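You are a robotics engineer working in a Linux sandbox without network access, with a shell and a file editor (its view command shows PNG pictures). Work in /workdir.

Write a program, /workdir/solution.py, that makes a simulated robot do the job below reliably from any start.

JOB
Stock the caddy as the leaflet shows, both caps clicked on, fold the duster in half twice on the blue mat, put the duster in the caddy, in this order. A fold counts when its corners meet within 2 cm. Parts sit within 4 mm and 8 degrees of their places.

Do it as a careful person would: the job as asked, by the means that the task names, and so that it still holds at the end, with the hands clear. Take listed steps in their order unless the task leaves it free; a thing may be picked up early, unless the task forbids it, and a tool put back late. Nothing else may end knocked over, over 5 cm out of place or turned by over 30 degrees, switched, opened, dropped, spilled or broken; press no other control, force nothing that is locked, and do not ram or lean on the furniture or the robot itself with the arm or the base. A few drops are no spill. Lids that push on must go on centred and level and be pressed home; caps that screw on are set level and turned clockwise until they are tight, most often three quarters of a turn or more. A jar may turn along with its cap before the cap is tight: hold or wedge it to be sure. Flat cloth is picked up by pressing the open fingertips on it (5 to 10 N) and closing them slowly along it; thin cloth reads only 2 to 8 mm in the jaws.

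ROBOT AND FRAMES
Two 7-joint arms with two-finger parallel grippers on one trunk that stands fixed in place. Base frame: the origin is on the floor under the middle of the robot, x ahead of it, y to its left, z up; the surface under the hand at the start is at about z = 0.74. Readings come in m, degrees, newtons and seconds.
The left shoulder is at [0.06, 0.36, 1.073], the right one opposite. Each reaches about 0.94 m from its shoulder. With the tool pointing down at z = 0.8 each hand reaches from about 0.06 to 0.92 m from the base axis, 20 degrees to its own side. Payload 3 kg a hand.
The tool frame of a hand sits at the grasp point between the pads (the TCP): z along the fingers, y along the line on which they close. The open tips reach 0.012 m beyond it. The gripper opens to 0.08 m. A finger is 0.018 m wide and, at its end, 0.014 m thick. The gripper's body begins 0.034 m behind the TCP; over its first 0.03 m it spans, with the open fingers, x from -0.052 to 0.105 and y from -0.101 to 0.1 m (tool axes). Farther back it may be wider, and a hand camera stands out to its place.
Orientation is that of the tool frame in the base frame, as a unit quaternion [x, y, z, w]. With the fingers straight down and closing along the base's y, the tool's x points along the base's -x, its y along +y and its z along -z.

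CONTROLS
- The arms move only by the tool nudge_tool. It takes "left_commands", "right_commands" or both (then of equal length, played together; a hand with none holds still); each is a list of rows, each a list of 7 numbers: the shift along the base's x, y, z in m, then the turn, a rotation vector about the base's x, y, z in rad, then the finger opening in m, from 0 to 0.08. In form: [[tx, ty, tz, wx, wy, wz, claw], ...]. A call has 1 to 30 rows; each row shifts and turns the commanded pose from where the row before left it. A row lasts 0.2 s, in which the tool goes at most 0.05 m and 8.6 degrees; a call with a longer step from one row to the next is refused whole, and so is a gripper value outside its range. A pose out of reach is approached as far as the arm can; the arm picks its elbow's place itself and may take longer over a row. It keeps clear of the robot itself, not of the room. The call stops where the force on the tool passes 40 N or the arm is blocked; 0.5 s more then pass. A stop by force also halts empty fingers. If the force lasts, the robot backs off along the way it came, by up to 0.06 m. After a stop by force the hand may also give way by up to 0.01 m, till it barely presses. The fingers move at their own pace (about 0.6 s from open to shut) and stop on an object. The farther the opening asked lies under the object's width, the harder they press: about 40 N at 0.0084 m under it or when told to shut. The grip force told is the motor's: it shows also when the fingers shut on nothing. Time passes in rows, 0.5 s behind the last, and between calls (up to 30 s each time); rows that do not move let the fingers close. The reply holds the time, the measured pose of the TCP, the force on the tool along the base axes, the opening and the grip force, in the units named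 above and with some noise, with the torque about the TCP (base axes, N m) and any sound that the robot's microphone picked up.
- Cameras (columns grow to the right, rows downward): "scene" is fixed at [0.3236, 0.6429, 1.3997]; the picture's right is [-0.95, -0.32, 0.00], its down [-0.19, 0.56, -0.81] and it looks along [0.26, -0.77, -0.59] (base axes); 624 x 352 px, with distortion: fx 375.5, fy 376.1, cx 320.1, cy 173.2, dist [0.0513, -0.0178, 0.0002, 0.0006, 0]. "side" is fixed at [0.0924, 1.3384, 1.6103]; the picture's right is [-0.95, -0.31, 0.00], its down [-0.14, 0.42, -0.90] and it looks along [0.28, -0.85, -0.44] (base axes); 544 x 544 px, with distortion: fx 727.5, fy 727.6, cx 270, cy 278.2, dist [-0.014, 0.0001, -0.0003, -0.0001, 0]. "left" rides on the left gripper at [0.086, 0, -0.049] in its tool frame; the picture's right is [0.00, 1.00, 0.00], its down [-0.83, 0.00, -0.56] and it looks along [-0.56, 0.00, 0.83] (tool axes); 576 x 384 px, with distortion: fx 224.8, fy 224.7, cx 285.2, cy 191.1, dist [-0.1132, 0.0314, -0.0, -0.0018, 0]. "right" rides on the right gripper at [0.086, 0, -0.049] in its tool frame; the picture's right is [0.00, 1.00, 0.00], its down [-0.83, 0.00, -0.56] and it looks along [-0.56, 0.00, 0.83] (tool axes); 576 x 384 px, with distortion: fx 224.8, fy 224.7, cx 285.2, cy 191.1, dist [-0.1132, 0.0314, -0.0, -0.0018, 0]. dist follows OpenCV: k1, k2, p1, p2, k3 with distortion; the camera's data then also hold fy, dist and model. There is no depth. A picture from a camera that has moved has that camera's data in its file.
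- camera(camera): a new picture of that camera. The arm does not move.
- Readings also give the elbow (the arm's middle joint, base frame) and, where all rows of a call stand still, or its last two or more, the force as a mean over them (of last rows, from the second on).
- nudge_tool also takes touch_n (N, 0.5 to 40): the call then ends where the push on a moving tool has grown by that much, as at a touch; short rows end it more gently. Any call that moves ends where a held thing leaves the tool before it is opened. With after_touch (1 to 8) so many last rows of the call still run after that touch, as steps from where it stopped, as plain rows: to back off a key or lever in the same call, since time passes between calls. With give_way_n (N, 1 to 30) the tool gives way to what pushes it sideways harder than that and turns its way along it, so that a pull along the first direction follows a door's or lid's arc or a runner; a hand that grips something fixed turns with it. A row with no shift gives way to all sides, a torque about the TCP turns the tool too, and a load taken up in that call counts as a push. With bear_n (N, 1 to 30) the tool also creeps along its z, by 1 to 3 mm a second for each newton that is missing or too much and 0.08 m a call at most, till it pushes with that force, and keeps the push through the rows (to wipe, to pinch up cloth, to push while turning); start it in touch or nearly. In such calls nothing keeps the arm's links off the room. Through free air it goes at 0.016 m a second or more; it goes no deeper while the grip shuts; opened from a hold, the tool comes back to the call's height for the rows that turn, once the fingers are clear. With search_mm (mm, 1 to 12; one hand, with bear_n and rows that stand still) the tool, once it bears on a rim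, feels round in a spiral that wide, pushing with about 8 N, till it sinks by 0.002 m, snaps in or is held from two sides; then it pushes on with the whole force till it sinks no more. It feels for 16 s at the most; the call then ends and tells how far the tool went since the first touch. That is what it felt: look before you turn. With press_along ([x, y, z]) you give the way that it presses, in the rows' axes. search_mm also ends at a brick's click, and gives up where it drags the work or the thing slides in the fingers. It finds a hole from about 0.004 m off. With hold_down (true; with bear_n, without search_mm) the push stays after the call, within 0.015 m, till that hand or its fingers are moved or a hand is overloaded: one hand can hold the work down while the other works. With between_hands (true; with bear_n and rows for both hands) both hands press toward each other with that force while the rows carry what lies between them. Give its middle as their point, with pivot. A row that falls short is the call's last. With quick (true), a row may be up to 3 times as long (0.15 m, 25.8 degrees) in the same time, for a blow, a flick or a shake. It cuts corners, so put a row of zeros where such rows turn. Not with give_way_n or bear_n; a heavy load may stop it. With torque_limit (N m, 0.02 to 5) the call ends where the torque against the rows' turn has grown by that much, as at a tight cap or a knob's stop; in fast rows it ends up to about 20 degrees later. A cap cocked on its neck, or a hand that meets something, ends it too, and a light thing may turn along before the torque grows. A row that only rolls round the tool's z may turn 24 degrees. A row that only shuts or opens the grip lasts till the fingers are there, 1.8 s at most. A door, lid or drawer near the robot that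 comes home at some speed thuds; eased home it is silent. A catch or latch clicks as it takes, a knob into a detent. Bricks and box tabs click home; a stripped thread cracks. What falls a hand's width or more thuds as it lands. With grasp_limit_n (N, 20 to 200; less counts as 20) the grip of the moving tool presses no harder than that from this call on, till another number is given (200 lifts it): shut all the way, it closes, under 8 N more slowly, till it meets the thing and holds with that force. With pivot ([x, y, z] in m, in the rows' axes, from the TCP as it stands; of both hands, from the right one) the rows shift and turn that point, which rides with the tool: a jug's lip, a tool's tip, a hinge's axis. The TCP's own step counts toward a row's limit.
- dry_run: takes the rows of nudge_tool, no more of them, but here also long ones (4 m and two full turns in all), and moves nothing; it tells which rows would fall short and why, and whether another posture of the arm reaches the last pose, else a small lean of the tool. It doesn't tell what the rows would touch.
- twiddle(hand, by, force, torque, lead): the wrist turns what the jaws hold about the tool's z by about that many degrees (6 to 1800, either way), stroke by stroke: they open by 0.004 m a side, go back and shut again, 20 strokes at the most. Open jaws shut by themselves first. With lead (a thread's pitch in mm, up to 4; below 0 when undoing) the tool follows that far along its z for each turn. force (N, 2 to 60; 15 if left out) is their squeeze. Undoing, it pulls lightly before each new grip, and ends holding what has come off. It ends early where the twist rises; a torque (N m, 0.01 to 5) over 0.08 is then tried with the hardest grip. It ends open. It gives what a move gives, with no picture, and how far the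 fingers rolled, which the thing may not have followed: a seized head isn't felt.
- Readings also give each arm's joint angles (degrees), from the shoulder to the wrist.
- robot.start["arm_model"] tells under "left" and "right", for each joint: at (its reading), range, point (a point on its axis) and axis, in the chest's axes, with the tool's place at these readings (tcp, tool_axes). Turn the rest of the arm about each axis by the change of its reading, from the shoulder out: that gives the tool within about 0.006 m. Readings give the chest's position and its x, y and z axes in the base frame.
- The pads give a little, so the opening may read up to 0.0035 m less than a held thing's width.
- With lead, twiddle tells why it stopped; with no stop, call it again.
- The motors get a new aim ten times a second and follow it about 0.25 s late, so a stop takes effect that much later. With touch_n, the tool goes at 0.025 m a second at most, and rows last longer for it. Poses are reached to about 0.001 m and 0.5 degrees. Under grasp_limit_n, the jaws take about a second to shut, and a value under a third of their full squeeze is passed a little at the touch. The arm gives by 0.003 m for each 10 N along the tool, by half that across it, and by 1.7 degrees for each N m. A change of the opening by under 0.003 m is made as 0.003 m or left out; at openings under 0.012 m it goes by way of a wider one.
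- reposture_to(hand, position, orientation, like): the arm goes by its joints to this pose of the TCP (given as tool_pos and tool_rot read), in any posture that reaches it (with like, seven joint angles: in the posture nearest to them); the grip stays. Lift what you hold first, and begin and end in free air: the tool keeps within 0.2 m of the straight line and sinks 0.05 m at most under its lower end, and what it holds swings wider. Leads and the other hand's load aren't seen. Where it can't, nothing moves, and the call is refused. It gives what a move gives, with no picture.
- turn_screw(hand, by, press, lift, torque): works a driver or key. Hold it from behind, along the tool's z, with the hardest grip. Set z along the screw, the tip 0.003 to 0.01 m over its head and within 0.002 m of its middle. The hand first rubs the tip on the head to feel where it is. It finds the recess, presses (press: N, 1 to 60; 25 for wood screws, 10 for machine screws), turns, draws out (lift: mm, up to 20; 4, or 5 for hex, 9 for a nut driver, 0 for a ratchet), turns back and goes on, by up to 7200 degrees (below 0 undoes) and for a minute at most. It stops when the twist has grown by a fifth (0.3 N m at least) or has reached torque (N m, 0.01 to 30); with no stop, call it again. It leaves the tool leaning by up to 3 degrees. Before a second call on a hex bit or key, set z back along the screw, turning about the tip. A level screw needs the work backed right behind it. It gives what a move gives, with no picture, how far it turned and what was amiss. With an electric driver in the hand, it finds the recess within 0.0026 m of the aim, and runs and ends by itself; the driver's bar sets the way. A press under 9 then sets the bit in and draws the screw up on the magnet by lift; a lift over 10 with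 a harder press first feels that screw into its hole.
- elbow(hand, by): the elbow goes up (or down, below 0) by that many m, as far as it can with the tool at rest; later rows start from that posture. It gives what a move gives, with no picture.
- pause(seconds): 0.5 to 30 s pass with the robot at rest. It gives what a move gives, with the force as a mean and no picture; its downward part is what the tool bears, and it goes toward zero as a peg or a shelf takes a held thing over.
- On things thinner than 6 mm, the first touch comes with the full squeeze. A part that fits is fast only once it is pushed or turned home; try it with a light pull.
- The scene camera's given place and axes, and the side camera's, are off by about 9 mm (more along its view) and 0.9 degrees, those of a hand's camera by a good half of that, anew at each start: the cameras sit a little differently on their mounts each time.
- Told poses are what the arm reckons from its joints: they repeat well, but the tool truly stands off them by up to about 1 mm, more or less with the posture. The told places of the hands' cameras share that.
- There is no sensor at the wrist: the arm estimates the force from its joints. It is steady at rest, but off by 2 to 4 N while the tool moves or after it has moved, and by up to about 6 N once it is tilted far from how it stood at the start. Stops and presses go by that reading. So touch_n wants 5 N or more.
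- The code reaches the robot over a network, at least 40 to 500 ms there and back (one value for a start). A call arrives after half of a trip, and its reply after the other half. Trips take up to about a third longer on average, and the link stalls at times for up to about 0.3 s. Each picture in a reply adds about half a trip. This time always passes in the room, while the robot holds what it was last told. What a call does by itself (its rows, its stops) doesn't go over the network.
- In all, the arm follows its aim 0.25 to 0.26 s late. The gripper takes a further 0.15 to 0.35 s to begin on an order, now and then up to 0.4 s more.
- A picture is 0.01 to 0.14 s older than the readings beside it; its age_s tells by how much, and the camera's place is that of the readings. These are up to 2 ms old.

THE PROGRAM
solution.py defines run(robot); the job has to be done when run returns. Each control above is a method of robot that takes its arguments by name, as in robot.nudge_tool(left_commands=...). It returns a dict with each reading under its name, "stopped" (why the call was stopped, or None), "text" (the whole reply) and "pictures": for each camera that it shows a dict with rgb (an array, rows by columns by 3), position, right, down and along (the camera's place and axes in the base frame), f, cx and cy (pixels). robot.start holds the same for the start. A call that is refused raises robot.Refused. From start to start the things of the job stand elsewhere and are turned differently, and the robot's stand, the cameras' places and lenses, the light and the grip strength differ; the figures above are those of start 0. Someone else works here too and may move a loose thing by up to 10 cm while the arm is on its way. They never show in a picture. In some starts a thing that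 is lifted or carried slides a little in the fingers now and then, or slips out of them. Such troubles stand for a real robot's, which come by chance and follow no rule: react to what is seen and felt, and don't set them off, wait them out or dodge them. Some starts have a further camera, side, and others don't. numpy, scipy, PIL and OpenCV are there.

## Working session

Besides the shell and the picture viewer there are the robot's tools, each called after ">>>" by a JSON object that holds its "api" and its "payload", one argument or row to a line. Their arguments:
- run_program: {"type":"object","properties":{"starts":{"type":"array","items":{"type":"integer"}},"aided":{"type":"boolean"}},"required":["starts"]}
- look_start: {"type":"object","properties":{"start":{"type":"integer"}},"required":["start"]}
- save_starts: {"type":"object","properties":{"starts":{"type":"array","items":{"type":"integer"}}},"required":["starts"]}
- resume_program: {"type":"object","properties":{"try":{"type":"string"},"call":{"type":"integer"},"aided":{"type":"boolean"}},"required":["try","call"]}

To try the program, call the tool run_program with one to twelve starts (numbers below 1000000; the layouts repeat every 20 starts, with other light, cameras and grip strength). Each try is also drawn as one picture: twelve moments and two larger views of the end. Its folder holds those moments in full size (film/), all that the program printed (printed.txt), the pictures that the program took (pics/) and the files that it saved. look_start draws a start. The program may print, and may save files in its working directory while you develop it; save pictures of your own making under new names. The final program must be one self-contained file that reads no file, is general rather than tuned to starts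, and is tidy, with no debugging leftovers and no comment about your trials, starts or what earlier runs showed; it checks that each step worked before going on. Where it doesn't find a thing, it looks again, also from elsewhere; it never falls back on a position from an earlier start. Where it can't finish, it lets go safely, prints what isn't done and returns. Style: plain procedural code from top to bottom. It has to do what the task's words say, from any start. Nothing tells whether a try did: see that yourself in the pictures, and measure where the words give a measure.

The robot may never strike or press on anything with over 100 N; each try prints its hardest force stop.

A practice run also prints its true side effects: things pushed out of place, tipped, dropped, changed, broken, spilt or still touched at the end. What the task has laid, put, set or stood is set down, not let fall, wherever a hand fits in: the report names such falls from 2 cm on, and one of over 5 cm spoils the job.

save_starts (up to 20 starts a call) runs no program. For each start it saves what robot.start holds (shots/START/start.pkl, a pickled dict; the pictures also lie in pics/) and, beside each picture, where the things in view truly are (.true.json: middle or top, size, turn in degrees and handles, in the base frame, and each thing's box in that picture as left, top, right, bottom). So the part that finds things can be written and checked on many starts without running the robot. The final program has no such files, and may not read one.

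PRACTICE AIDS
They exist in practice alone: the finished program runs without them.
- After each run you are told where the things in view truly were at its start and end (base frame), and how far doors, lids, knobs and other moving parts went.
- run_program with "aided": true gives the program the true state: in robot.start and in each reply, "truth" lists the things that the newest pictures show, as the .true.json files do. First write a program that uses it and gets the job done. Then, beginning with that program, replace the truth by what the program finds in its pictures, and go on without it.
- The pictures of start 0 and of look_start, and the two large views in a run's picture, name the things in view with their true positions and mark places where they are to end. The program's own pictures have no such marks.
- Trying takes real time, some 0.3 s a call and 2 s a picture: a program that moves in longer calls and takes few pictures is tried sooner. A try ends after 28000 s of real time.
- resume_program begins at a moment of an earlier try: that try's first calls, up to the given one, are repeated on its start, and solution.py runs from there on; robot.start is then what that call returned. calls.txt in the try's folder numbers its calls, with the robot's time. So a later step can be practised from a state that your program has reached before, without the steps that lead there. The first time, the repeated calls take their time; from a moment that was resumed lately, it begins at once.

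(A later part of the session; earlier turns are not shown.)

```bash
cd /workdir && cat src/c_things.py
```

```text
# ---------------------------------------------------------------- the things on the mat

MAT_SIZE = np.array([0.692, 0.717])
LEAFLET_HALF = 0.21
LEAFLET_RISE = np.array([0.134, 0.0, 0.265])     # from the foot of the board to its top

# The caddy's frame: the middle of the block with the holes, x away from the tray.
BLOCK_HALF = (0.032, 0.092)
BLOCK_TOP = 0.024
FLOOR = 0.004
TRAY_MIDDLE = -0.124
HOLES = [(0.066, 0.0168), (0.015, 0.0138), (-0.031, 0.0108), (-0.072, 0.0098)]     # y and radius

# In the leaflet's order, lengths in mm. bands: colour, from, to, radius; walls: from, to, radius;
# rings (edges on the near side) and crowns (edges on the far side): height, radius.
PARTS = {
    "screen spray": {
        "hole": 0, "radius": 16, "height": 96, "grip": 64,
        "bands": [("teal", 53, 68, 16), ("white", 28, 48, 16), ("white", 80, 93, 5)],
        "walls": [(4, 64, 16.1), (76, 82, 9.5), (85, 94, 6)],
        "rings": [(1, 15.5), (26, 16), (50, 16), (74.2, 9.5)], "crowns": [(96, 5.5)]},
    "spray cap": {
        "on": "screen spray", "seat": 74, "radius": 12.5, "height": 26, "grip": 17,
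        "bands": [("orange", 8, 22, 11), ("orange", 26, 26, -7)],
        "walls": [(2, 24, 12.5)], "rings": [(0, 12.5), (25.8, 11.8)], "crowns": [(25.5, 12.1)]},
    "swab tube": {
        "hole": 1, "radius": 13, "height": 71, "grip": 54,
        "bands": [("green", 31, 57, 13), ("white", 64, 70, 8)],
        "walls": [(4, 60, 13.1), (64, 68, 10.7)], "rings": [(1, 12.5), (28, 13), (60, 13)], "crowns": []},
    "tube cap": {
        "on": "swab tube", "seat": 62, "radius": 13.5, "height": 17, "grip": 14,
        "bands": [("green", 6, 14, 12), ("green", 17, 17, -8)],
        "walls": [(2, 15, 13.5)], "rings": [(0, 13.5), (16.8, 12.8)], "crowns": [(16.5, 13.1)]},
    "dusting brush": {
        "hole": 2, "radius": 10, "height": 75, "grip": 44,
        "bands": [("red", 12, 36, 10), ("black", 56, 70, 8)],
        "walls": [(4, 46, 10)], "rings": [(1, 9.5), (40, 10)], "crowns": []},
    "key cleaner": {
        "hole": 3, "radius": 9, "height": 80, "grip": 58,
        "bands": [("lilac", 22, 52, 9), ("white", 63, 77, 7)],
        "walls": [(4, 77, 9)], "rings": [(0, 8.5), (58, 9)], "crowns": [(80, 7.7)]},
}


def find_mat(views, rough=None):
    """The mat's near right corner and its yaw."""
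    def border(inset):
        ahead, across = np.linspace(0.03, 0.33, 8), np.linspace(0.03, MAT_SIZE[1] - 0.03, 16)
        return np.vstack([grid(inset, across, 0), grid(ahead, inset, 0), grid(ahead, MAT_SIZE[1] - inset, 0)])

    def pattern(insets):
        return [("blue", border(np.array(insets))), ("not blue", border(-np.array(insets)))]

    if rough is None:
        rough, _ = find_pattern(views, pattern([0.02]), (0.4, -0.5, 0), (0.36, 0.36, 16), (0.02, 0.02, 4), 1)
    return find_pattern(views, pattern([0.003, 0.008, 0.016]), rough, (0.024, 0.024, 4), (0.006, 0.006, 1), 2)


def on_mat(job, points):
    """Points as distances from the mat's near edge and from its right edge."""
    mat = job["mat"]
    return (np.asarray(points)[..., :2] - mat[:2]) @ np.array([heading(mat[2]), heading(mat[2] + 90)]).T


def mat_point(job, ahead, left):
    return placed([(ahead, left, 0)], job["mat"])[0, :2]


def in_caddy(job, points):
    """Points in the caddy's frame."""
    caddy = job["caddy"]
    return (np.asarray(points)[..., :2] - caddy[:2]) @ np.array([heading(caddy[2]), heading(caddy[2] + 90)]).T


def over_caddy(job, points):
    return np.all(np.abs(in_caddy(job, points) + (BLOCK_HALF[1], 0)) < (-TRAY_MIDDLE, BLOCK_HALF[1]), axis=-1)


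def board_points(across, up):
    return np.array([(0, y, 0) + k * LEAFLET_RISE for y in across for k in up])


def find_leaflet(job, views):
    """The middle of the foot of the leaflet's board, and its yaw."""
    def pattern(insets):
        insets, across, up = np.array(insets), np.linspace(-0.18, 0.18, 7), (0.05, 0.12, 0.2)
        return [("grey", board_points(across, insets / 0.3)), ("blue", grid(-insets, across, 0)),
                ("grey", board_points(np.append(insets - LEAFLET_HALF, LEAFLET_HALF - insets), up)),
                ("not white", board_points(np.append(-insets - LEAFLET_HALF, LEAFLET_HALF + insets), up))]

    middle = (*mat_point(job, 0.44, 0.38), job["mat"][2])
    rough, _ = find_pattern(views, pattern([0.016]), middle, (0.16, 0.2, 20), (0.015, 0.015, 4), 1)
    return find_pattern(views, pattern([0.002, 0.006, 0.012]), rough, (0.02, 0.02, 4), (0.005, 0.005, 1), 2)


def find_caddy(views, middle, span):
    def pattern(inset):
        x, y = BLOCK_HALF
        back = TRAY_MIDDLE - y
        around = np.vstack([grid(np.linspace(back, x, 6), (-y - inset, y + inset), 0.012),
                            grid((back - inset, x + inset), np.linspace(-y, y, 5), 0.012)])
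        return [("dark", grid((inset - x, x - inset), np.linspace(inset - y, y - inset, 5), BLOCK_TOP)),
                ("white", grid(TRAY_MIDDLE + np.array([-0.06, 0, 0.06]), (-0.06, 0, 0.06), FLOOR)),
                ("not grey", around)]

    rough, _ = find_pattern(views, pattern(0.018), middle, span, (0.02, 0.02, 12), 2)
    return find_pattern(views, pattern(0.01) + pattern(0.004), rough, (0.012, 0.012, 6), (0.004, 0.004, 2), 2)


def hidden_by_parts(job, view, points, but=None):
    """Which points lie behind one of the standing parts."""
    hidden = np.zeros(len(points), bool)
    rays = view["place"] - points
    for name, (foot, axis) in job["parts"].items():
        if axis[2] > 0.5 and but not in (name, PARTS[name].get("on")) and name != PARTS.get(but, {}).get("on"):
            share = np.clip(((foot - points)[:, :2] * rays[:, :2]).sum(1) / (rays[:, :2] ** 2).sum(1), 0, 1)
            limit = (foot[2] + PARTS[name]["height"] / 1000 - points[:, 2]) / rays[:, 2]
            nearest = points + np.minimum(share, limit)[:, None] * rays
            gap = np.linalg.norm((nearest - foot)[:, :2], axis=1)
            hidden |= (limit > 0) & (gap < PARTS[name]["radius"] / 1000 + 0.003)
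    return hidden


def hull_of(name, foot, axis):
    """Points all round a part."""
    side = unit(np.cross(axis, (0.6, 0.0, 0.8)))
    return np.array([foot + (z * axis + PARTS[name]["radius"] * heading(turn) @ [side, np.cross(axis, side)]) / 1000
                     for z in np.linspace(0, PARTS[name]["height"], 6) for turn in range(0, 360, 30)])


def past_others(job, view, name):
    """The view without what the other known parts cover."""
    seen = view["masks"]["seen"].copy()
    for other, pose in job["parts"].items():
        hull = hull_of(other, *pose)
        if other != name and np.all((hull - view["place"]) @ view["axes"][2] > 0.01):
            cv2.fillConvexPoly(seen, cv2.convexHull(project(view, hull).astype(np.int32)), 0)
    return {**view, "masks": {**view["masks"], "seen": seen}}


def caddy_outline(view, pose):
    """The rims of the holes and those edges of the block that stand against the mat."""
    turn = np.linspace(0, 2 * np.pi, 24, endpoint=False)
    ring = np.c_[np.cos(turn), np.sin(turn), 0 * turn]
    x, y = BLOCK_HALF
    points = [(0, middle, BLOCK_TOP) + radius * ring for middle, radius in HOLES]
    outward = [ring] * len(HOLES)
    for edge, normal in ((grid(x, np.linspace(0.008 - y, y - 0.008, 24), BLOCK_TOP), (1, 0, 0)),
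                         (grid(np.linspace(0.008 - x, x - 0.008, 10), y, BLOCK_TOP), (0, 1, 0)),
                         (grid(np.linspace(0.008 - x, x - 0.008, 10), -y, BLOCK_TOP), (0, -1, 0))):
        points.append(edge)
        outward.append(np.tile(normal, (len(edge), 1)))
    points = placed(np.vstack(points), pose)
    outward = Rotation.from_euler("z", pose[2], degrees=True).apply(np.vstack(outward))
    visible = ((view["place"] - points) * outward).sum(axis=1) < -0.01
    visible[:len(HOLES) * len(turn)] = True
    return view, points, np.cross(UP, outward), visible


def unhidden(job, outline, but=None):
    """Which points of an outline neither the fingers nor other parts cover."""
    view, points = outline[:2]
    return (sample(view["masks"]["seen"], project(view, points)[None])[0] > 0.5) & ~hidden_by_parts(job, view, points, but)


def match_holes(view, rough):
    """The caddy's pose near a rough one at which the rims of its holes lie on the view's edges."""
    rims = caddy_outline(view, np.zeros(3))[1][:24 * len(HOLES)] - TABLE * UP
    plain = grid((-0.024, 0.024), np.linspace(-0.08, 0.08, 12), BLOCK_TOP)
    return find_pattern([view], [("edge", rims), ("not edge", plain), ("dark", plain)], rough, (0.03, 0.03, 9), (0.002, 0.002, 1.5), 2)[0]


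def fit_caddy(job, view, pose):
    """The caddy's exact pose and the share of its outline that fits."""
    clear = caddy_outline(view, pose)[3] & unhidden(job, caddy_outline(view, pose))
    return fit_outlines(lambda values: [(*caddy_outline(view, values)[:3], clear)], pose, np.array([0.01, 0.01, 5]))


def calibrate(job, views, rough):
    """The caddy's pose and the camera's mount on which the views agree, and the share of the outline that fits."""
    def disagreement(values):
        return np.concatenate([project(mounted(view, np.append(values[3:], np.zeros(4))), placed(holes, values[:3]))
                               - project(view, placed(holes, own)) for view, own in zip(views, poses)]).ravel()

    def outlines(values):
        return [(*caddy_outline(mounted(view, values[3:]), values[:3])[:3], visible) for view, visible in zip(views, clear)]

    holes = [(0, y, BLOCK_TOP) for y, _ in HOLES]
    poses = [match_holes(view, rough) for view in views]
    clear = [caddy_outline(view, own)[3] & unhidden(job, caddy_outline(view, own)) for view, own in zip(views, poses)]
    start = least_squares(disagreement, [*rough, 0, 0], x_scale=(0.001, 0.001, 1, 1, 1), loss="soft_l1").x
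    return fit_outlines(outlines, np.append(start, np.zeros(4)), np.array([0.01, 0.01, 5, 4, 4, 5, 0.4, 0.4, 0.4]), (7, 5, 3, 2, 2))


def part_pattern(name):
    """Where the colours of a standing part show to a camera that lies toward x."""
    pattern = [(colour, np.array([(*radius * heading(turn), z) for z in np.linspace(low, high, 3)
                                  for turn in (-35, 0, 35)]) / 1000)
               for colour, low, high, radius in PARTS[name]["bands"]]
    colour, low, high, _ = PARTS[name]["bands"][0]
    beside = PARTS[name]["radius"] + 8
    return pattern + [("not " + colour, grid(0, y, (low, high)) / 1000) for y in (-beside, beside)]


def rate_part(views, name, feet, axes):
    """How much the views look like the part with each foot and axis, and how many of them can tell."""
    feet, axes = np.broadcast_arrays(np.atleast_2d(feet), axes)
    total, count = 0.0, 0.0
    for view in views:
        toward = view["place"] - feet
        side = np.cross(axes, toward)
        slant = np.linalg.norm(side, axis=1) / np.linalg.norm(toward, axis=1)
        side /= np.linalg.norm(side, axis=1, keepdims=True) + 1e-9
        frames = np.stack([np.cross(side, axes), side, axes], axis=1)
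        match, sight = colour_match(view, [(colour, feet[:, None] + points @ frames) for colour, points in part_pattern(name)])
        weight = (sight > 0.7) * (1.0 if "on" in PARTS[name] else np.clip((slant - 0.15) / 0.15, 0, 1))
        total, count = total + match * weight, count + weight
    return total / np.maximum(count, min(len(views), 2)), count


def part_outline(view, name, foot, axis):
    """The outline of a round part and the edges between its colours."""
    part = PARTS[name]
    toward = view["place"] - foot
    toward = toward - (toward @ axis) * axis
    front = unit(toward)
    side = np.cross(axis, front)
    points, tangents = [], []

    def horizon(radius):
        return np.arccos(min(radius / 1000 / np.linalg.norm(toward), 0.95))

    def add(heights, radius, turns, upright):
        heights, turns = np.broadcast_arrays(heights, turns)
        outward = np.outer(np.cos(turns), front) + np.outer(np.sin(turns), side)
        points.append(foot + (np.outer(heights, axis) + radius * outward) / 1000)
        tangents.append(np.tile(axis, (len(turns), 1)) if upright else np.cross(axis, outward))

    for low, high, radius in part["walls"]:
        for sign in (-1, 1):
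            add(np.linspace(low, high, (high - low) // 3 + 2), radius, sign * horizon(radius), True)
    for height, radius in part["rings"]:
        add(height, radius, np.linspace(-0.85, 0.85, 13) * horizon(radius), False)
    for height, radius in part["crowns"]:
        add(height, radius, np.pi + np.linspace(-0.8, 0.8, 13) * (np.pi - horizon(radius)), False)
    return view, np.vstack(points), np.vstack(tangents)


def fit_part(job, views, name, pose_of, starts, spread, above=0.0):
    """The foot and axis, pose_of(values), that fit the edges above a height best, and the share that fits."""
    fits = []
    for start in starts:
        first = [part_outline(view, name, *pose_of(start)) for view in views]
        clear = [unhidden(job, outline, name) & (outline[1][:, 2] > TABLE + above - 0.001) for outline in first]
        fits.append(fit_outlines(
            lambda values: [(*part_outline(view, name, *pose_of(values)), seen) for view, seen in zip(views, clear)],
            start, np.array(spread)))
    values, share = max(fits, key=lambda fit: fit[1])
    return pose_of(values), share


def find_standing(job, views, name, middle, span):
    """Where near the middle the part most likely stands on the mat: its pose and a rating."""
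    views = [past_others(job, view, name) for view in views]

    def rate(places):
        inside = np.all((on_mat(job, places) > 0) & (on_mat(job, places) < MAT_SIZE), axis=1) & ~over_caddy(job, places)
        return inside * rate_part(views, name, np.c_[places, np.full(len(places), TABLE)], UP)[0]

    place, rating = best_pose(rate, middle[:2], (span, span), (0.006, 0.006))
    nearest = sorted(views, key=lambda view: np.linalg.norm(view["place"] - at(place, 0))
                     - rate_part([view], name, at(place, 0), UP)[0][0])[:3]
    away = unit(place - nearest[0]["place"][:2])
    pose, share = fit_part(job, nearest, name, lambda xy: (at(xy, 0), UP),
                           [place + k * away for k in (0, -0.004, 0.004)], (0.005, 0.005))
    return pose, rating * min(1.0, share / 0.6)
```

```bash
cd /workdir && cat src/d_stock.py
```

```text
# ---------------------------------------------------------------- keeping the hand clear

# The hand as boxes in the tool frame: from x, to x, half the width in y, from and to how far behind the TCP.
HAND_BOXES = [(-0.024, 0.024, 0.103, 0.034, 0.11), (-0.033, 0.033, 0.103, 0.06, 0.15),
              (-0.053, 0.0, 0.022, 0.044, 0.1), (0.0, 0.107, 0.02, 0.038, 0.1)]
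HAND_CORNERS = np.vstack([grid(box[:2], (-box[2], box[2]), (-box[3], -box[4])) for box in HAND_BOXES])
SHELF_CORNER = np.array([0.2, -0.03])            # of the shelves beside the table, from the mat's near right corner


def arm_points(hand, place, along):
    """Where the wrist and the elbow come to be, and the side to which the forearm bulges."""
    knuckle = place - 0.207 * along - SHOULDERS[hand]
    outward = unit(knuckle - (knuckle @ along) * along)
    wrist = knuckle - 0.088 * outward
    span, way = np.linalg.norm(wrist), unit(wrist)
    ahead = (span ** 2 + 0.327 ** 2 - 0.393 ** 2) / (2 * span)
    elbow = ahead * way + np.sqrt(max(0.327 ** 2 - ahead ** 2, 0)) * unit(UP - way[2] * way)
    return wrist + SHOULDERS[hand], elbow + SHOULDERS[hand], np.cross(along, outward) * np.sign(SHOULDERS[hand][1])


def spare_reach(hand, place, angles):
    """How far the arm is from being stretched or folded up in this pose; negative where it cannot take it."""
    yaw, lean = np.append(angles, 0)[:2]
    if abs(yaw - middle_yaw(hand, place)) > 150 - abs(lean):
        return -1.0
    wrist = arm_points(hand, place, facing(*np.ravel(angles)).apply(UP))[0]
    span = np.linalg.norm(wrist - SHOULDERS[hand])
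    return min(0.705 - span, span - 0.24)


def wrist_balls(hand, place, along):
    """Balls (x, y, z, radius) that fill the wrist and the forearm."""
    wrist, elbow, bulge = arm_points(hand, place, along)
    back = unit(elbow - wrist)
    return np.array([(*(place - behind * along), 0.048) for behind in (0.13, 0.16, 0.19, 0.22, 0.25)]
                    + [(*wrist, 0.06), (*(wrist + 0.06 * bulge), 0.05), (*(wrist + 0.06 * bulge + 0.1 * back), 0.04),
                       (*(wrist + 0.2 * back), 0.065)])


def arm_balls(hand, place, angles):
    """The whole hand and forearm as balls, for the other hand to keep clear of."""
    turn = facing(*np.ravel(angles))
    skin = np.vstack([grid(np.linspace(low, high, 3), np.linspace(-half, half, int(half / 0.015) + 1), (-near, -far))
                      for low, high, half, near, far in HAND_BOXES])
    return np.vstack([np.c_[place + turn.apply(skin), np.zeros(len(skin))],
                      wrist_balls(hand, place, turn.apply(UP)) + (0, 0, 0, 0.022)])


def clearance(hand, place, angles, opening, points):
    """How near the hand and the forearm come to points or balls."""
    turn = facing(*np.ravel(angles))
    local = turn.inv().apply(points[:, :3] - place)
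    fingers = [(-0.01, 0.01, opening / 2 + 0.015, -TIP, 0.01), (-0.012, 0.012, opening / 2 + 0.028, 0.01, 0.04)]
    gaps = [np.linalg.norm(points[:, :3] - ball[:3], axis=1) - ball[3] for ball in wrist_balls(hand, place, turn.apply(UP))]
    for low, high, half, near, far in HAND_BOXES + fingers:
        outside = np.abs(local - ((low + high) / 2, 0, -(near + far) / 2)) - ((high - low) / 2, half, (far - near) / 2)
        gaps.append(np.linalg.norm(np.maximum(outside, 0), axis=1) + np.minimum(outside.max(axis=1), 0))
    return np.min(gaps - points[:, 3:].sum(axis=1), initial=1.0)


def room_around(job, hand, place, angles, opening, points):
    """How near the arm comes to the points, the table and the shelves."""
    turn = facing(*np.ravel(angles))
    wrist, elbow, _ = arm_points(hand, place, turn.apply(UP))
    corners = place + turn.apply(HAND_CORNERS)
    beyond = on_mat(job, np.vstack([corners, place - 0.26 * turn.apply(UP), wrist])) - SHELF_CORNER
    shelves = np.linalg.norm(np.maximum(beyond, 0), axis=1) + np.minimum(beyond.max(axis=1), 0)
    shelves[-2:] -= 0.052
    post = np.linalg.norm(on_mat(job, elbow) - SHELF_CORNER + 0.02) - 0.17
    return min(clearance(hand, place, angles, opening, points), shelves.min(), post, corners[:, 2].min() - TABLE)


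def obstacles(job, but=()):
    """Points on the leaflet, the post of the shelves, the caddy and the parts."""
    board = board_points(np.linspace(-LEAFLET_HALF, LEAFLET_HALF, 22), np.linspace(0, 1, 16))
    prop = np.array([(0.193 - 0.1 * k, y, 0.185 * k) for y in (-0.19, 0.19) for k in np.linspace(0, 1, 8)])
    post = grid(*SHELF_CORNER, np.arange(0, 0.7, 0.015))
    rim = np.linspace(-0.09, 0.09, 13)
    caddy = np.vstack([grid(np.linspace(-0.032, 0.032, 5), rim, BLOCK_TOP), grid(TRAY_MIDDLE - 0.09, rim, 0.02),
                       grid(TRAY_MIDDLE + rim, (-0.09, 0.09), 0.02)])
    points = [placed(np.vstack([board, prop]), job["leaflet"]), placed(post, job["mat"]), placed(caddy, job["caddy"])]
    return np.vstack(points + [hull_of(name, *pose) for name, pose in job["parts"].items() if name not in but])


def travel(job, hand, goal, angles, claw=None):
    """Goes up, across and down to the goal, on a way that keeps clear of everything; returns why it stopped."""
    angles = np.append(angles, [0, 0])[:3]
    start, start_angles, points = tool_pos(job, hand), tool_angles(job, hand), obstacles(job)
    inward = unit(mat_point(job, 0.1, 0.35) - (start + goal)[:2] / 2)
    ways = []
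    for extra, aside in ((0, 0), (0.05, 0), (0, 0.07), (0.1, 0), (0.05, 0.07), (0.05, 0.14), (0.16, 0), (0.22, 0.07)):
        height = min(max(start[2], goal[2], TABLE + 0.13) + extra, max(start[2], goal[2], TABLE + 0.36)) - TABLE
        way = [(at(start, height), start_angles), (at(goal, height), angles), (goal, angles)]
        if aside:
            way[1:1] = [(at(start[:2] + aside * inward, height), start_angles), (at(goal[:2] + aside * inward, height), angles)]
        gaps = [room_around(job, hand, first + k * (last - first), first_angles + k * (last_angles - first_angles), OPEN, points)
                for (first, first_angles), (last, last_angles) in zip(way, way[1:-1]) for k in np.linspace(0, 1, 13)]
        ways.append((min(gaps), way))
        if min(gaps) >= min(0.012, gaps[0] - 0.002, gaps[-1] - 0.002):
            break
    return follow(job, {hand: max(ways, key=lambda way: way[0])[1]}, claw=claw, rest=1) or tuck_elbow(job, hand)


def look_from(job, xy, height, yaw, lean=0.0):
    """A picture of the right hand's camera from about this pose, drawn toward the open mat where need be."""
    points, inward = obstacles(job), unit(mat_point(job, 0.15, 0.35) - xy[:2])
    for k in range(16):
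        place = at(xy[:2] + 0.015 * k * inward, height)
        if room_around(job, "right", place, (yaw, lean), OPEN, points) > 0.015 and spare_reach("right", place, (yaw, lean)) > 0:
            break
    travel(job, "right", place, (yaw, lean))
    return look(job, "right")


def best_angles(job, place, opening, but, leans, lift):
    """The yaw and lean with which the right hand has most room at a place and above it."""
    points = obstacles(job, but)
    points = points[np.linalg.norm(points[:, :2] - place[:2], axis=1) < 0.35]
    yaw_now, outward = tool_angles(job, "right")[0], middle_yaw("right", place) - 45

    def merit(angles):
        reach = min(spare_reach("right", place + rise * UP, angles) for rise in (0, lift))
        if reach < 0:
            return reach - 1
        room = min(room_around(job, "right", place + rise * UP, angles, opening, points) for rise in (0, lift / 2, lift))
        from_duster = clearance("right", place, angles, opening, job["heap"])
        bumps = sum(np.linalg.norm(place[:2] - spot[:2]) < 0.03 and np.abs(angles - tried).max() < 25 for spot, tried in job["bumps"])
        return (min(room, 0.016) + 0.3 * min(from_duster, 0.012) + 0.2 * min(reach, 0.015) - 1e-4 * abs(angles[1])
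                - 1e-5 * abs(angles[0] - yaw_now) - 4e-5 * max(abs(angles[0] - outward) - 80, 0) - 0.02 * bumps)

    return max(grid(outward + np.arange(-105, 186, 7.5), leans), key=merit)


# ---------------------------------------------------------------- stocking the caddy

def find_heap(job, views):
    """Points inside the crumpled duster."""
    points = placed(grid(np.arange(0, 0.5, 0.012), np.arange(0, MAT_SIZE[1], 0.012), (0.005, 0.02, 0.035, 0.05)), job["mat"])
    pixels = [project(view, points)[:, None] for view in views]
    seen = np.array([sample(view["masks"]["seen"], own)[:, 0] for view, own in zip(views, pixels)])
    yellow = np.array([sample(view["masks"]["yellow"], own)[:, 0] for view, own in zip(views, pixels)])
    return points[(yellow * seen).sum(axis=0) > np.maximum(0.8 * seen.sum(axis=0), 1.5)]


def survey(job):
    """Finds the mat, the leaflet, the caddy and the parts, and how the right hand's camera sits on its mount."""
    views = [make_view(job, hand, job["now"]["pictures"][hand]) for hand in HANDS]
    follow(job, {hand: [(at(tool_pos(job, hand), 0.38), None)] for hand in HANDS})
    for ahead in (0.42, 0.58, 0.32):
        follow(job, {"left": [(at((ahead, 0.32), 0.38), -70)], "right": [(at((ahead, -0.2), 0.4), (0, -15))]}, rest=1)
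        views += [look(job, hand) for hand in HANDS]
        job["mat"], mat_rating = find_mat(views)
        job["caddy"], caddy_rating = find_caddy(views, (*mat_point(job, 0.25, 0.25), 0), (0.24, 0.24, 180))
        if min(mat_rating, caddy_rating) > 0.4:
            break
    else:
        raise RuntimeError("the mat or the caddy was not found")
    job["leaflet"], _ = find_leaflet(job, views)
    views += [look_from(job, mat_point(job, ahead, left), 0.26, yaw) for ahead, left, yaw in ((0.16, 0.42, 0), (0.3, 0.28, 0))]
    for _ in range(3):
        close = [look_from(job, job["caddy"][:2] + ahead * heading(yaw), height, yaw)
                 for yaw, height, ahead in ((0, 0.24, 0.0), (-75, 0.13, 0.02), (0, 0.13, 0.0), (0, 0.13, 0.07), (80, 0.13, 0.02))]
        values, share = calibrate(job, close, find_caddy(close, job["caddy"], (0.12, 0.12, 36))[0])
        print("calib", values.round(3), round(share, 2))
        if share > 0.75:
            break
        job["caddy"], _ = find_caddy(close[-1:], job["caddy"], (0.12, 0.12, 36))
    else:
        raise RuntimeError("the holes of the caddy were not found")
    job["caddy"], job["mount"]["right"] = values[:3], values[3:]
    views = [mounted(view, values[3:]) for view in views[1:-2:2] + views[-2:] + close]
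    job["mat"], _ = find_mat(views, job["mat"])
    job["leaflet"], _ = find_leaflet(job, views)
    job["heap"] = find_heap(job, views)
    job["duster"] = job["heap"].mean(axis=0)[:2] if len(job["heap"]) else mat_point(job, 0.2, 0.5)
    for name in PARTS:
        pose, rating = find_standing(job, views, name, mat_point(job, 0.3, 0.33), 0.33)
        print(name, pose[0].round(4), round(rating, 2))
        if rating > 0.2:
            job["parts"][name] = pose


def update_things(job, view, held=None):
    """Follows the caddy and the loose parts that the view shows, in case someone has moved them."""
    pose, share = fit_caddy(job, view, job["caddy"])
    outline = caddy_outline(view, job["caddy"])
    near = np.linalg.norm(view["place"][:2] - job["caddy"][:2]) < 0.22
    if near and share < 0.5 and unhidden(job, outline).mean() > 0.5:
        pose, share = fit_caddy(job, view, match_holes(view, find_caddy([view], job["caddy"], (0.12, 0.12, 48))[0]))
        print("caddy sought", pose, share)
    if near and share > 0.6 and unhidden(job, outline).mean() > 0.4:
        job["caddy"] = pose
        job["parts"].update({name: (seat_of(job, name), UP) for name in job["stocked"]})
    for name, (foot, axis) in list(job["parts"].items()):
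        rating, count = rate_part([past_others(job, view, name)], name, foot, axis)
        if name not in job["stocked"] + [held] and count[0] > 0.9 and rating[0] < 0.2:
            pose, rating = find_standing(job, [view], name, foot, 0.12)
            print("  moved?", name, pose[0].round(4), round(rating, 2))
            if rating > 0.55:
                job["parts"][name] = pose


def search_part(job, name):
    """Looks for a part from one place after another."""
    views = []
    job["parts"].pop(name, None)
    for ahead, left, yaw in ((0.14, 0.36, 0), (0.28, 0.2, 0), (0.24, 0.42, -60), (0.2, 0.36, 80), (0.08, 0.2, 20)):
        views.append(look_from(job, mat_point(job, ahead, left), 0.24, yaw))
        pose, rating = find_standing(job, views, name, mat_point(job, 0.3, 0.33), 0.38)
        print("  search", name, pose[0].round(4), round(rating, 2))
        if len(views) > 1 and rating > 0.4:
            job["parts"][name] = pose
            return
    raise RuntimeError(f"the {name} was not found")


def seat_of(job, name):
    """Where the foot of a part belongs."""
    part = PARTS[name]
    if "on" in part:
        return seat_of(job, part["on"]) + part["seat"] / 1000 * UP
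    return placed([(0, HOLES[part["hole"]][0], FLOOR)], job["caddy"])[0]


def pick_part(job, name):
    """Grips a standing part; returns its foot and axis in the tool frame, or None."""
    part = PARTS[name]
    width, grip = part["radius"] / 500, part["grip"] / 1000
    opening = width + 0.018
    hover = max(0.125, part["height"] / 1000 + 0.035)
    for _ in range(4):
        if name not in job["parts"]:
            search_part(job, name)
        before = {other: pose[0] for other, pose in job["parts"].items()}
        angles = best_angles(job, at(before[name], grip), opening, [name], (0, 10, 20, 30, -15, -30), 0.12)
        side = heading(angles[0] + 90)
        side = 0.05 * side * np.sign(side @ (mat_point(job, 0.15, 0.35) - before[name][:2])) * (angles[1] < -10)
        travel(job, "right", at(before[name][:2] + side, hover), angles, opening)
        view = look(job, "right")
        update_things(job, view)
        pose, rating = find_standing(job, [view], name, job["parts"][name][0], 0.02)
        print("hover", name, angles.round(), pose[0].round(4), round(rating, 2))
        if rating < (0.22 if np.linalg.norm(pose[0] - before[name]) < 0.003 else 0.4):
            del job["parts"][name]
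            continue
        job["parts"][name] = pose
        if all(np.linalg.norm(job["parts"][other][0] - foot) < 0.006 for other, foot in before.items()):
            break
    else:
        return None

    grip = max(grip, 0.014 + 0.006 * abs(np.sin(np.radians(angles[1]))))
    if follow(job, {"right": [(at(pose[0], hover), angles), (at(pose[0], grip), angles)]}, step=0.02, rest=1):
        job["bumps"].append((pose[0], angles))
        return None
    set_claw(job, ["right"], 0, grasp_limit_n=24 if "on" in part else 30)
    print("  grip", tool_pos(job, "right"), jaw_width(job, "right"))
    if abs(jaw_width(job, "right") - width + 0.001) > 0.004:
        set_claw(job, ["right"], opening)
        return None
    del job["parts"][name]
    into_tool = tool_rot(job, "right").inv()
    return into_tool.apply(pose[0] - tool_pos(job, "right")) * (1, 0, 1), unit(into_tool.apply(UP) * (1, 0, 1))


def held_pose(job, held):
    return tool_pos(job, "right") + tool_rot(job, "right").apply(held[0]), tool_rot(job, "right").apply(held[1])


def still_held(job, name):
    return jaw_width(job, "right") > 0.008


def track_held(job, view, name, held):
    """How the part lies in the fingers now: it may have slid or swung between the pads."""
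    def slid(values):
        values = np.asarray(values, float)
        swing = Rotation.from_rotvec(values[..., 3:] * (0, 1, 0), degrees=True)
        return swing.apply(held[0]) + values[..., :3], swing.apply(held[1])

    def pose_of(values):
        return held_pose(job, slid(values))

    (foot, axis), share = fit_part(job, [view], name, pose_of, [np.zeros(4)], (0.0005, 0.0003, 0.0015, 0.3))
    first = share
    if share < 0.8:
        rough, _ = best_pose(lambda values: rate_part([view], name, *pose_of(values))[0],
                             (0, 0, 0.004, 0), (0.009, 0, 0.021, 40), (0.003, 1, 0.003, 5))
        starts = [rough + (x, 0, -0.6 * x, swing) for x in (-0.004, 0, 0.004) for swing in (-6, 0, 6)]
        starts += [(0, 0, down, swing) for down in (0, 0.003, 0.006) for swing in (-6, 0, 6)]
        moved, moved_share = fit_part(job, [view], name, pose_of, starts, (0.002, 0.0003, 0.003, 6))
        if moved_share > share + 0.12:
            (foot, axis), share = moved, moved_share
    into_tool = tool_rot(job, "right").inv()
    new = into_tool.apply(foot - tool_pos(job, "right")), into_tool.apply(axis)
    print("  held", round(first, 2), round(share, 2), ((new[0] - held[0]) * 1000).round(1), (57.3 * (new[1] - held[1])).round(1))
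    return new, share


def bring_over(job, held, goal, yaw):
    """The hand's place and angles that set the held part upright with its foot at the goal."""
    angles = (yaw, np.degrees(np.arctan2(-held[1][0], -held[1][2])))
    return goal - facing(*angles).apply(held[0]), angles


def push_home(job, name, held, seat):
    """Lowers the part into its hole or clicks the cap on; returns whether it is home."""
    def left_to_go():
        return held_pose(job, held)[0][2] - seat[2]

    is_cap = "on" in PARTS[name]
    job["heard"] = ""
    shift(job, "right", -(left_to_go() + 0.004) * UP, step=0.0025, touch_n=6)
    print("  touch", round(left_to_go(), 4), job["heard"], ((held_pose(job, held)[0] - seat) * 1000).round(1))
    if left_to_go() > 0.006:
        play(job, {"right": [[0] * 7] * 4}, bear_n=6, search_mm=4, press_along=[0, 0, -1])
        shift(job, "right", -(left_to_go() + 0.004) * UP, step=0.0025, touch_n=6)
        print("  searched", round(left_to_go(), 4), job["heard"], ((held_pose(job, held)[0] - seat) * 1000).round(1))
    if is_cap and "snap" not in job["heard"] and left_to_go() < 0.006:
        shift(job, "right", -(left_to_go() + 0.011) * UP, step=0.0015, touch_n=28)
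        print("  pressed", round(left_to_go(), 4), job["heard"])
    return "snap" in job["heard"] if is_cap else left_to_go() < 0.006


def is_seated(job, view, name):
    """Whether the view shows the part in its place; its exact foot is noted."""
    seat = seat_of(job, name)
    (foot, _), share = fit_part(job, [view], name, lambda xy: (np.append(xy, seat[2]), UP), [seat[:2]], (0.003, 0.003), BLOCK_TOP + 0.003)
    print("  seated", name, ((foot - seat) * 1000).round(1), round(share, 2))
    return share > 0.5 and np.linalg.norm(foot - seat) < 0.008


def place_part(job, name, held):
    """Carries the held part to its place and lets go of it there."""
    part = PARTS[name]
    base = part.get("on")
    opening = part["radius"] / 500 + (0.03 if base else 0.012)
    mouth = (PARTS[base]["height"] - part["seat"]) / 1000 if base else BLOCK_TOP - FLOOR
    shift(job, "right", (TABLE + 0.118 - held_pose(job, held)[0][2]) * UP, step=0.025)
    for _ in range(4):
        if not still_held(job, name):
            break
        place, (_, lean) = bring_over(job, held, seat_of(job, name), 0)
        yaw = best_angles(job, at(seat_of(job, name), place[2] - TABLE), opening, [base], [lean], 0.06)[0]
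        if travel(job, "right", *bring_over(job, held, seat_of(job, name) + (mouth + 0.015) * UP, yaw)) and still_held(job, name):
            job["bumps"].append((seat_of(job, name), (yaw, lean)))
            continue
        if not still_held(job, name):
            break
        view, planned = look(job, "right"), seat_of(job, name)
        held, _ = track_held(job, view, name, held)
        job["parts"][name] = held_pose(job, held)
        update_things(job, view, name)
        del job["parts"][name]
        seat = seat_of(job, name)
        print("  over", yaw.round(), job["caddy"].round(4))
        if np.linalg.norm(seat - planned) > 0.008:
            continue
        move(job, "right", *bring_over(job, held, seat + (mouth + 0.003) * UP, yaw), step=0.006, rest=1)
        if push_home(job, name, held, seat):
            break
        shift(job, "right", (mouth + 0.02) * UP, step=0.01)
    else:
        raise RuntimeError(f"the {name} does not go into its place")
    set_claw(job, ["right"], opening)
    move(job, "right", at(tool_pos(job, "right"), max(0.135, tool_pos(job, "right")[2] - TABLE)), step=0.02, rest=1)


def stock_part(job, name):
    for _ in range(6):
        held = pick_part(job, name)
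        if held is None:
            continue
        place_part(job, name, held)
        view = look(job, "right")
        update_things(job, view)
        if is_seated(job, view, name):
            job["stocked"].append(name)
            job["parts"][name] = (seat_of(job, name), UP)
            return
    raise RuntimeError(f"the {name} is not in its place")
```

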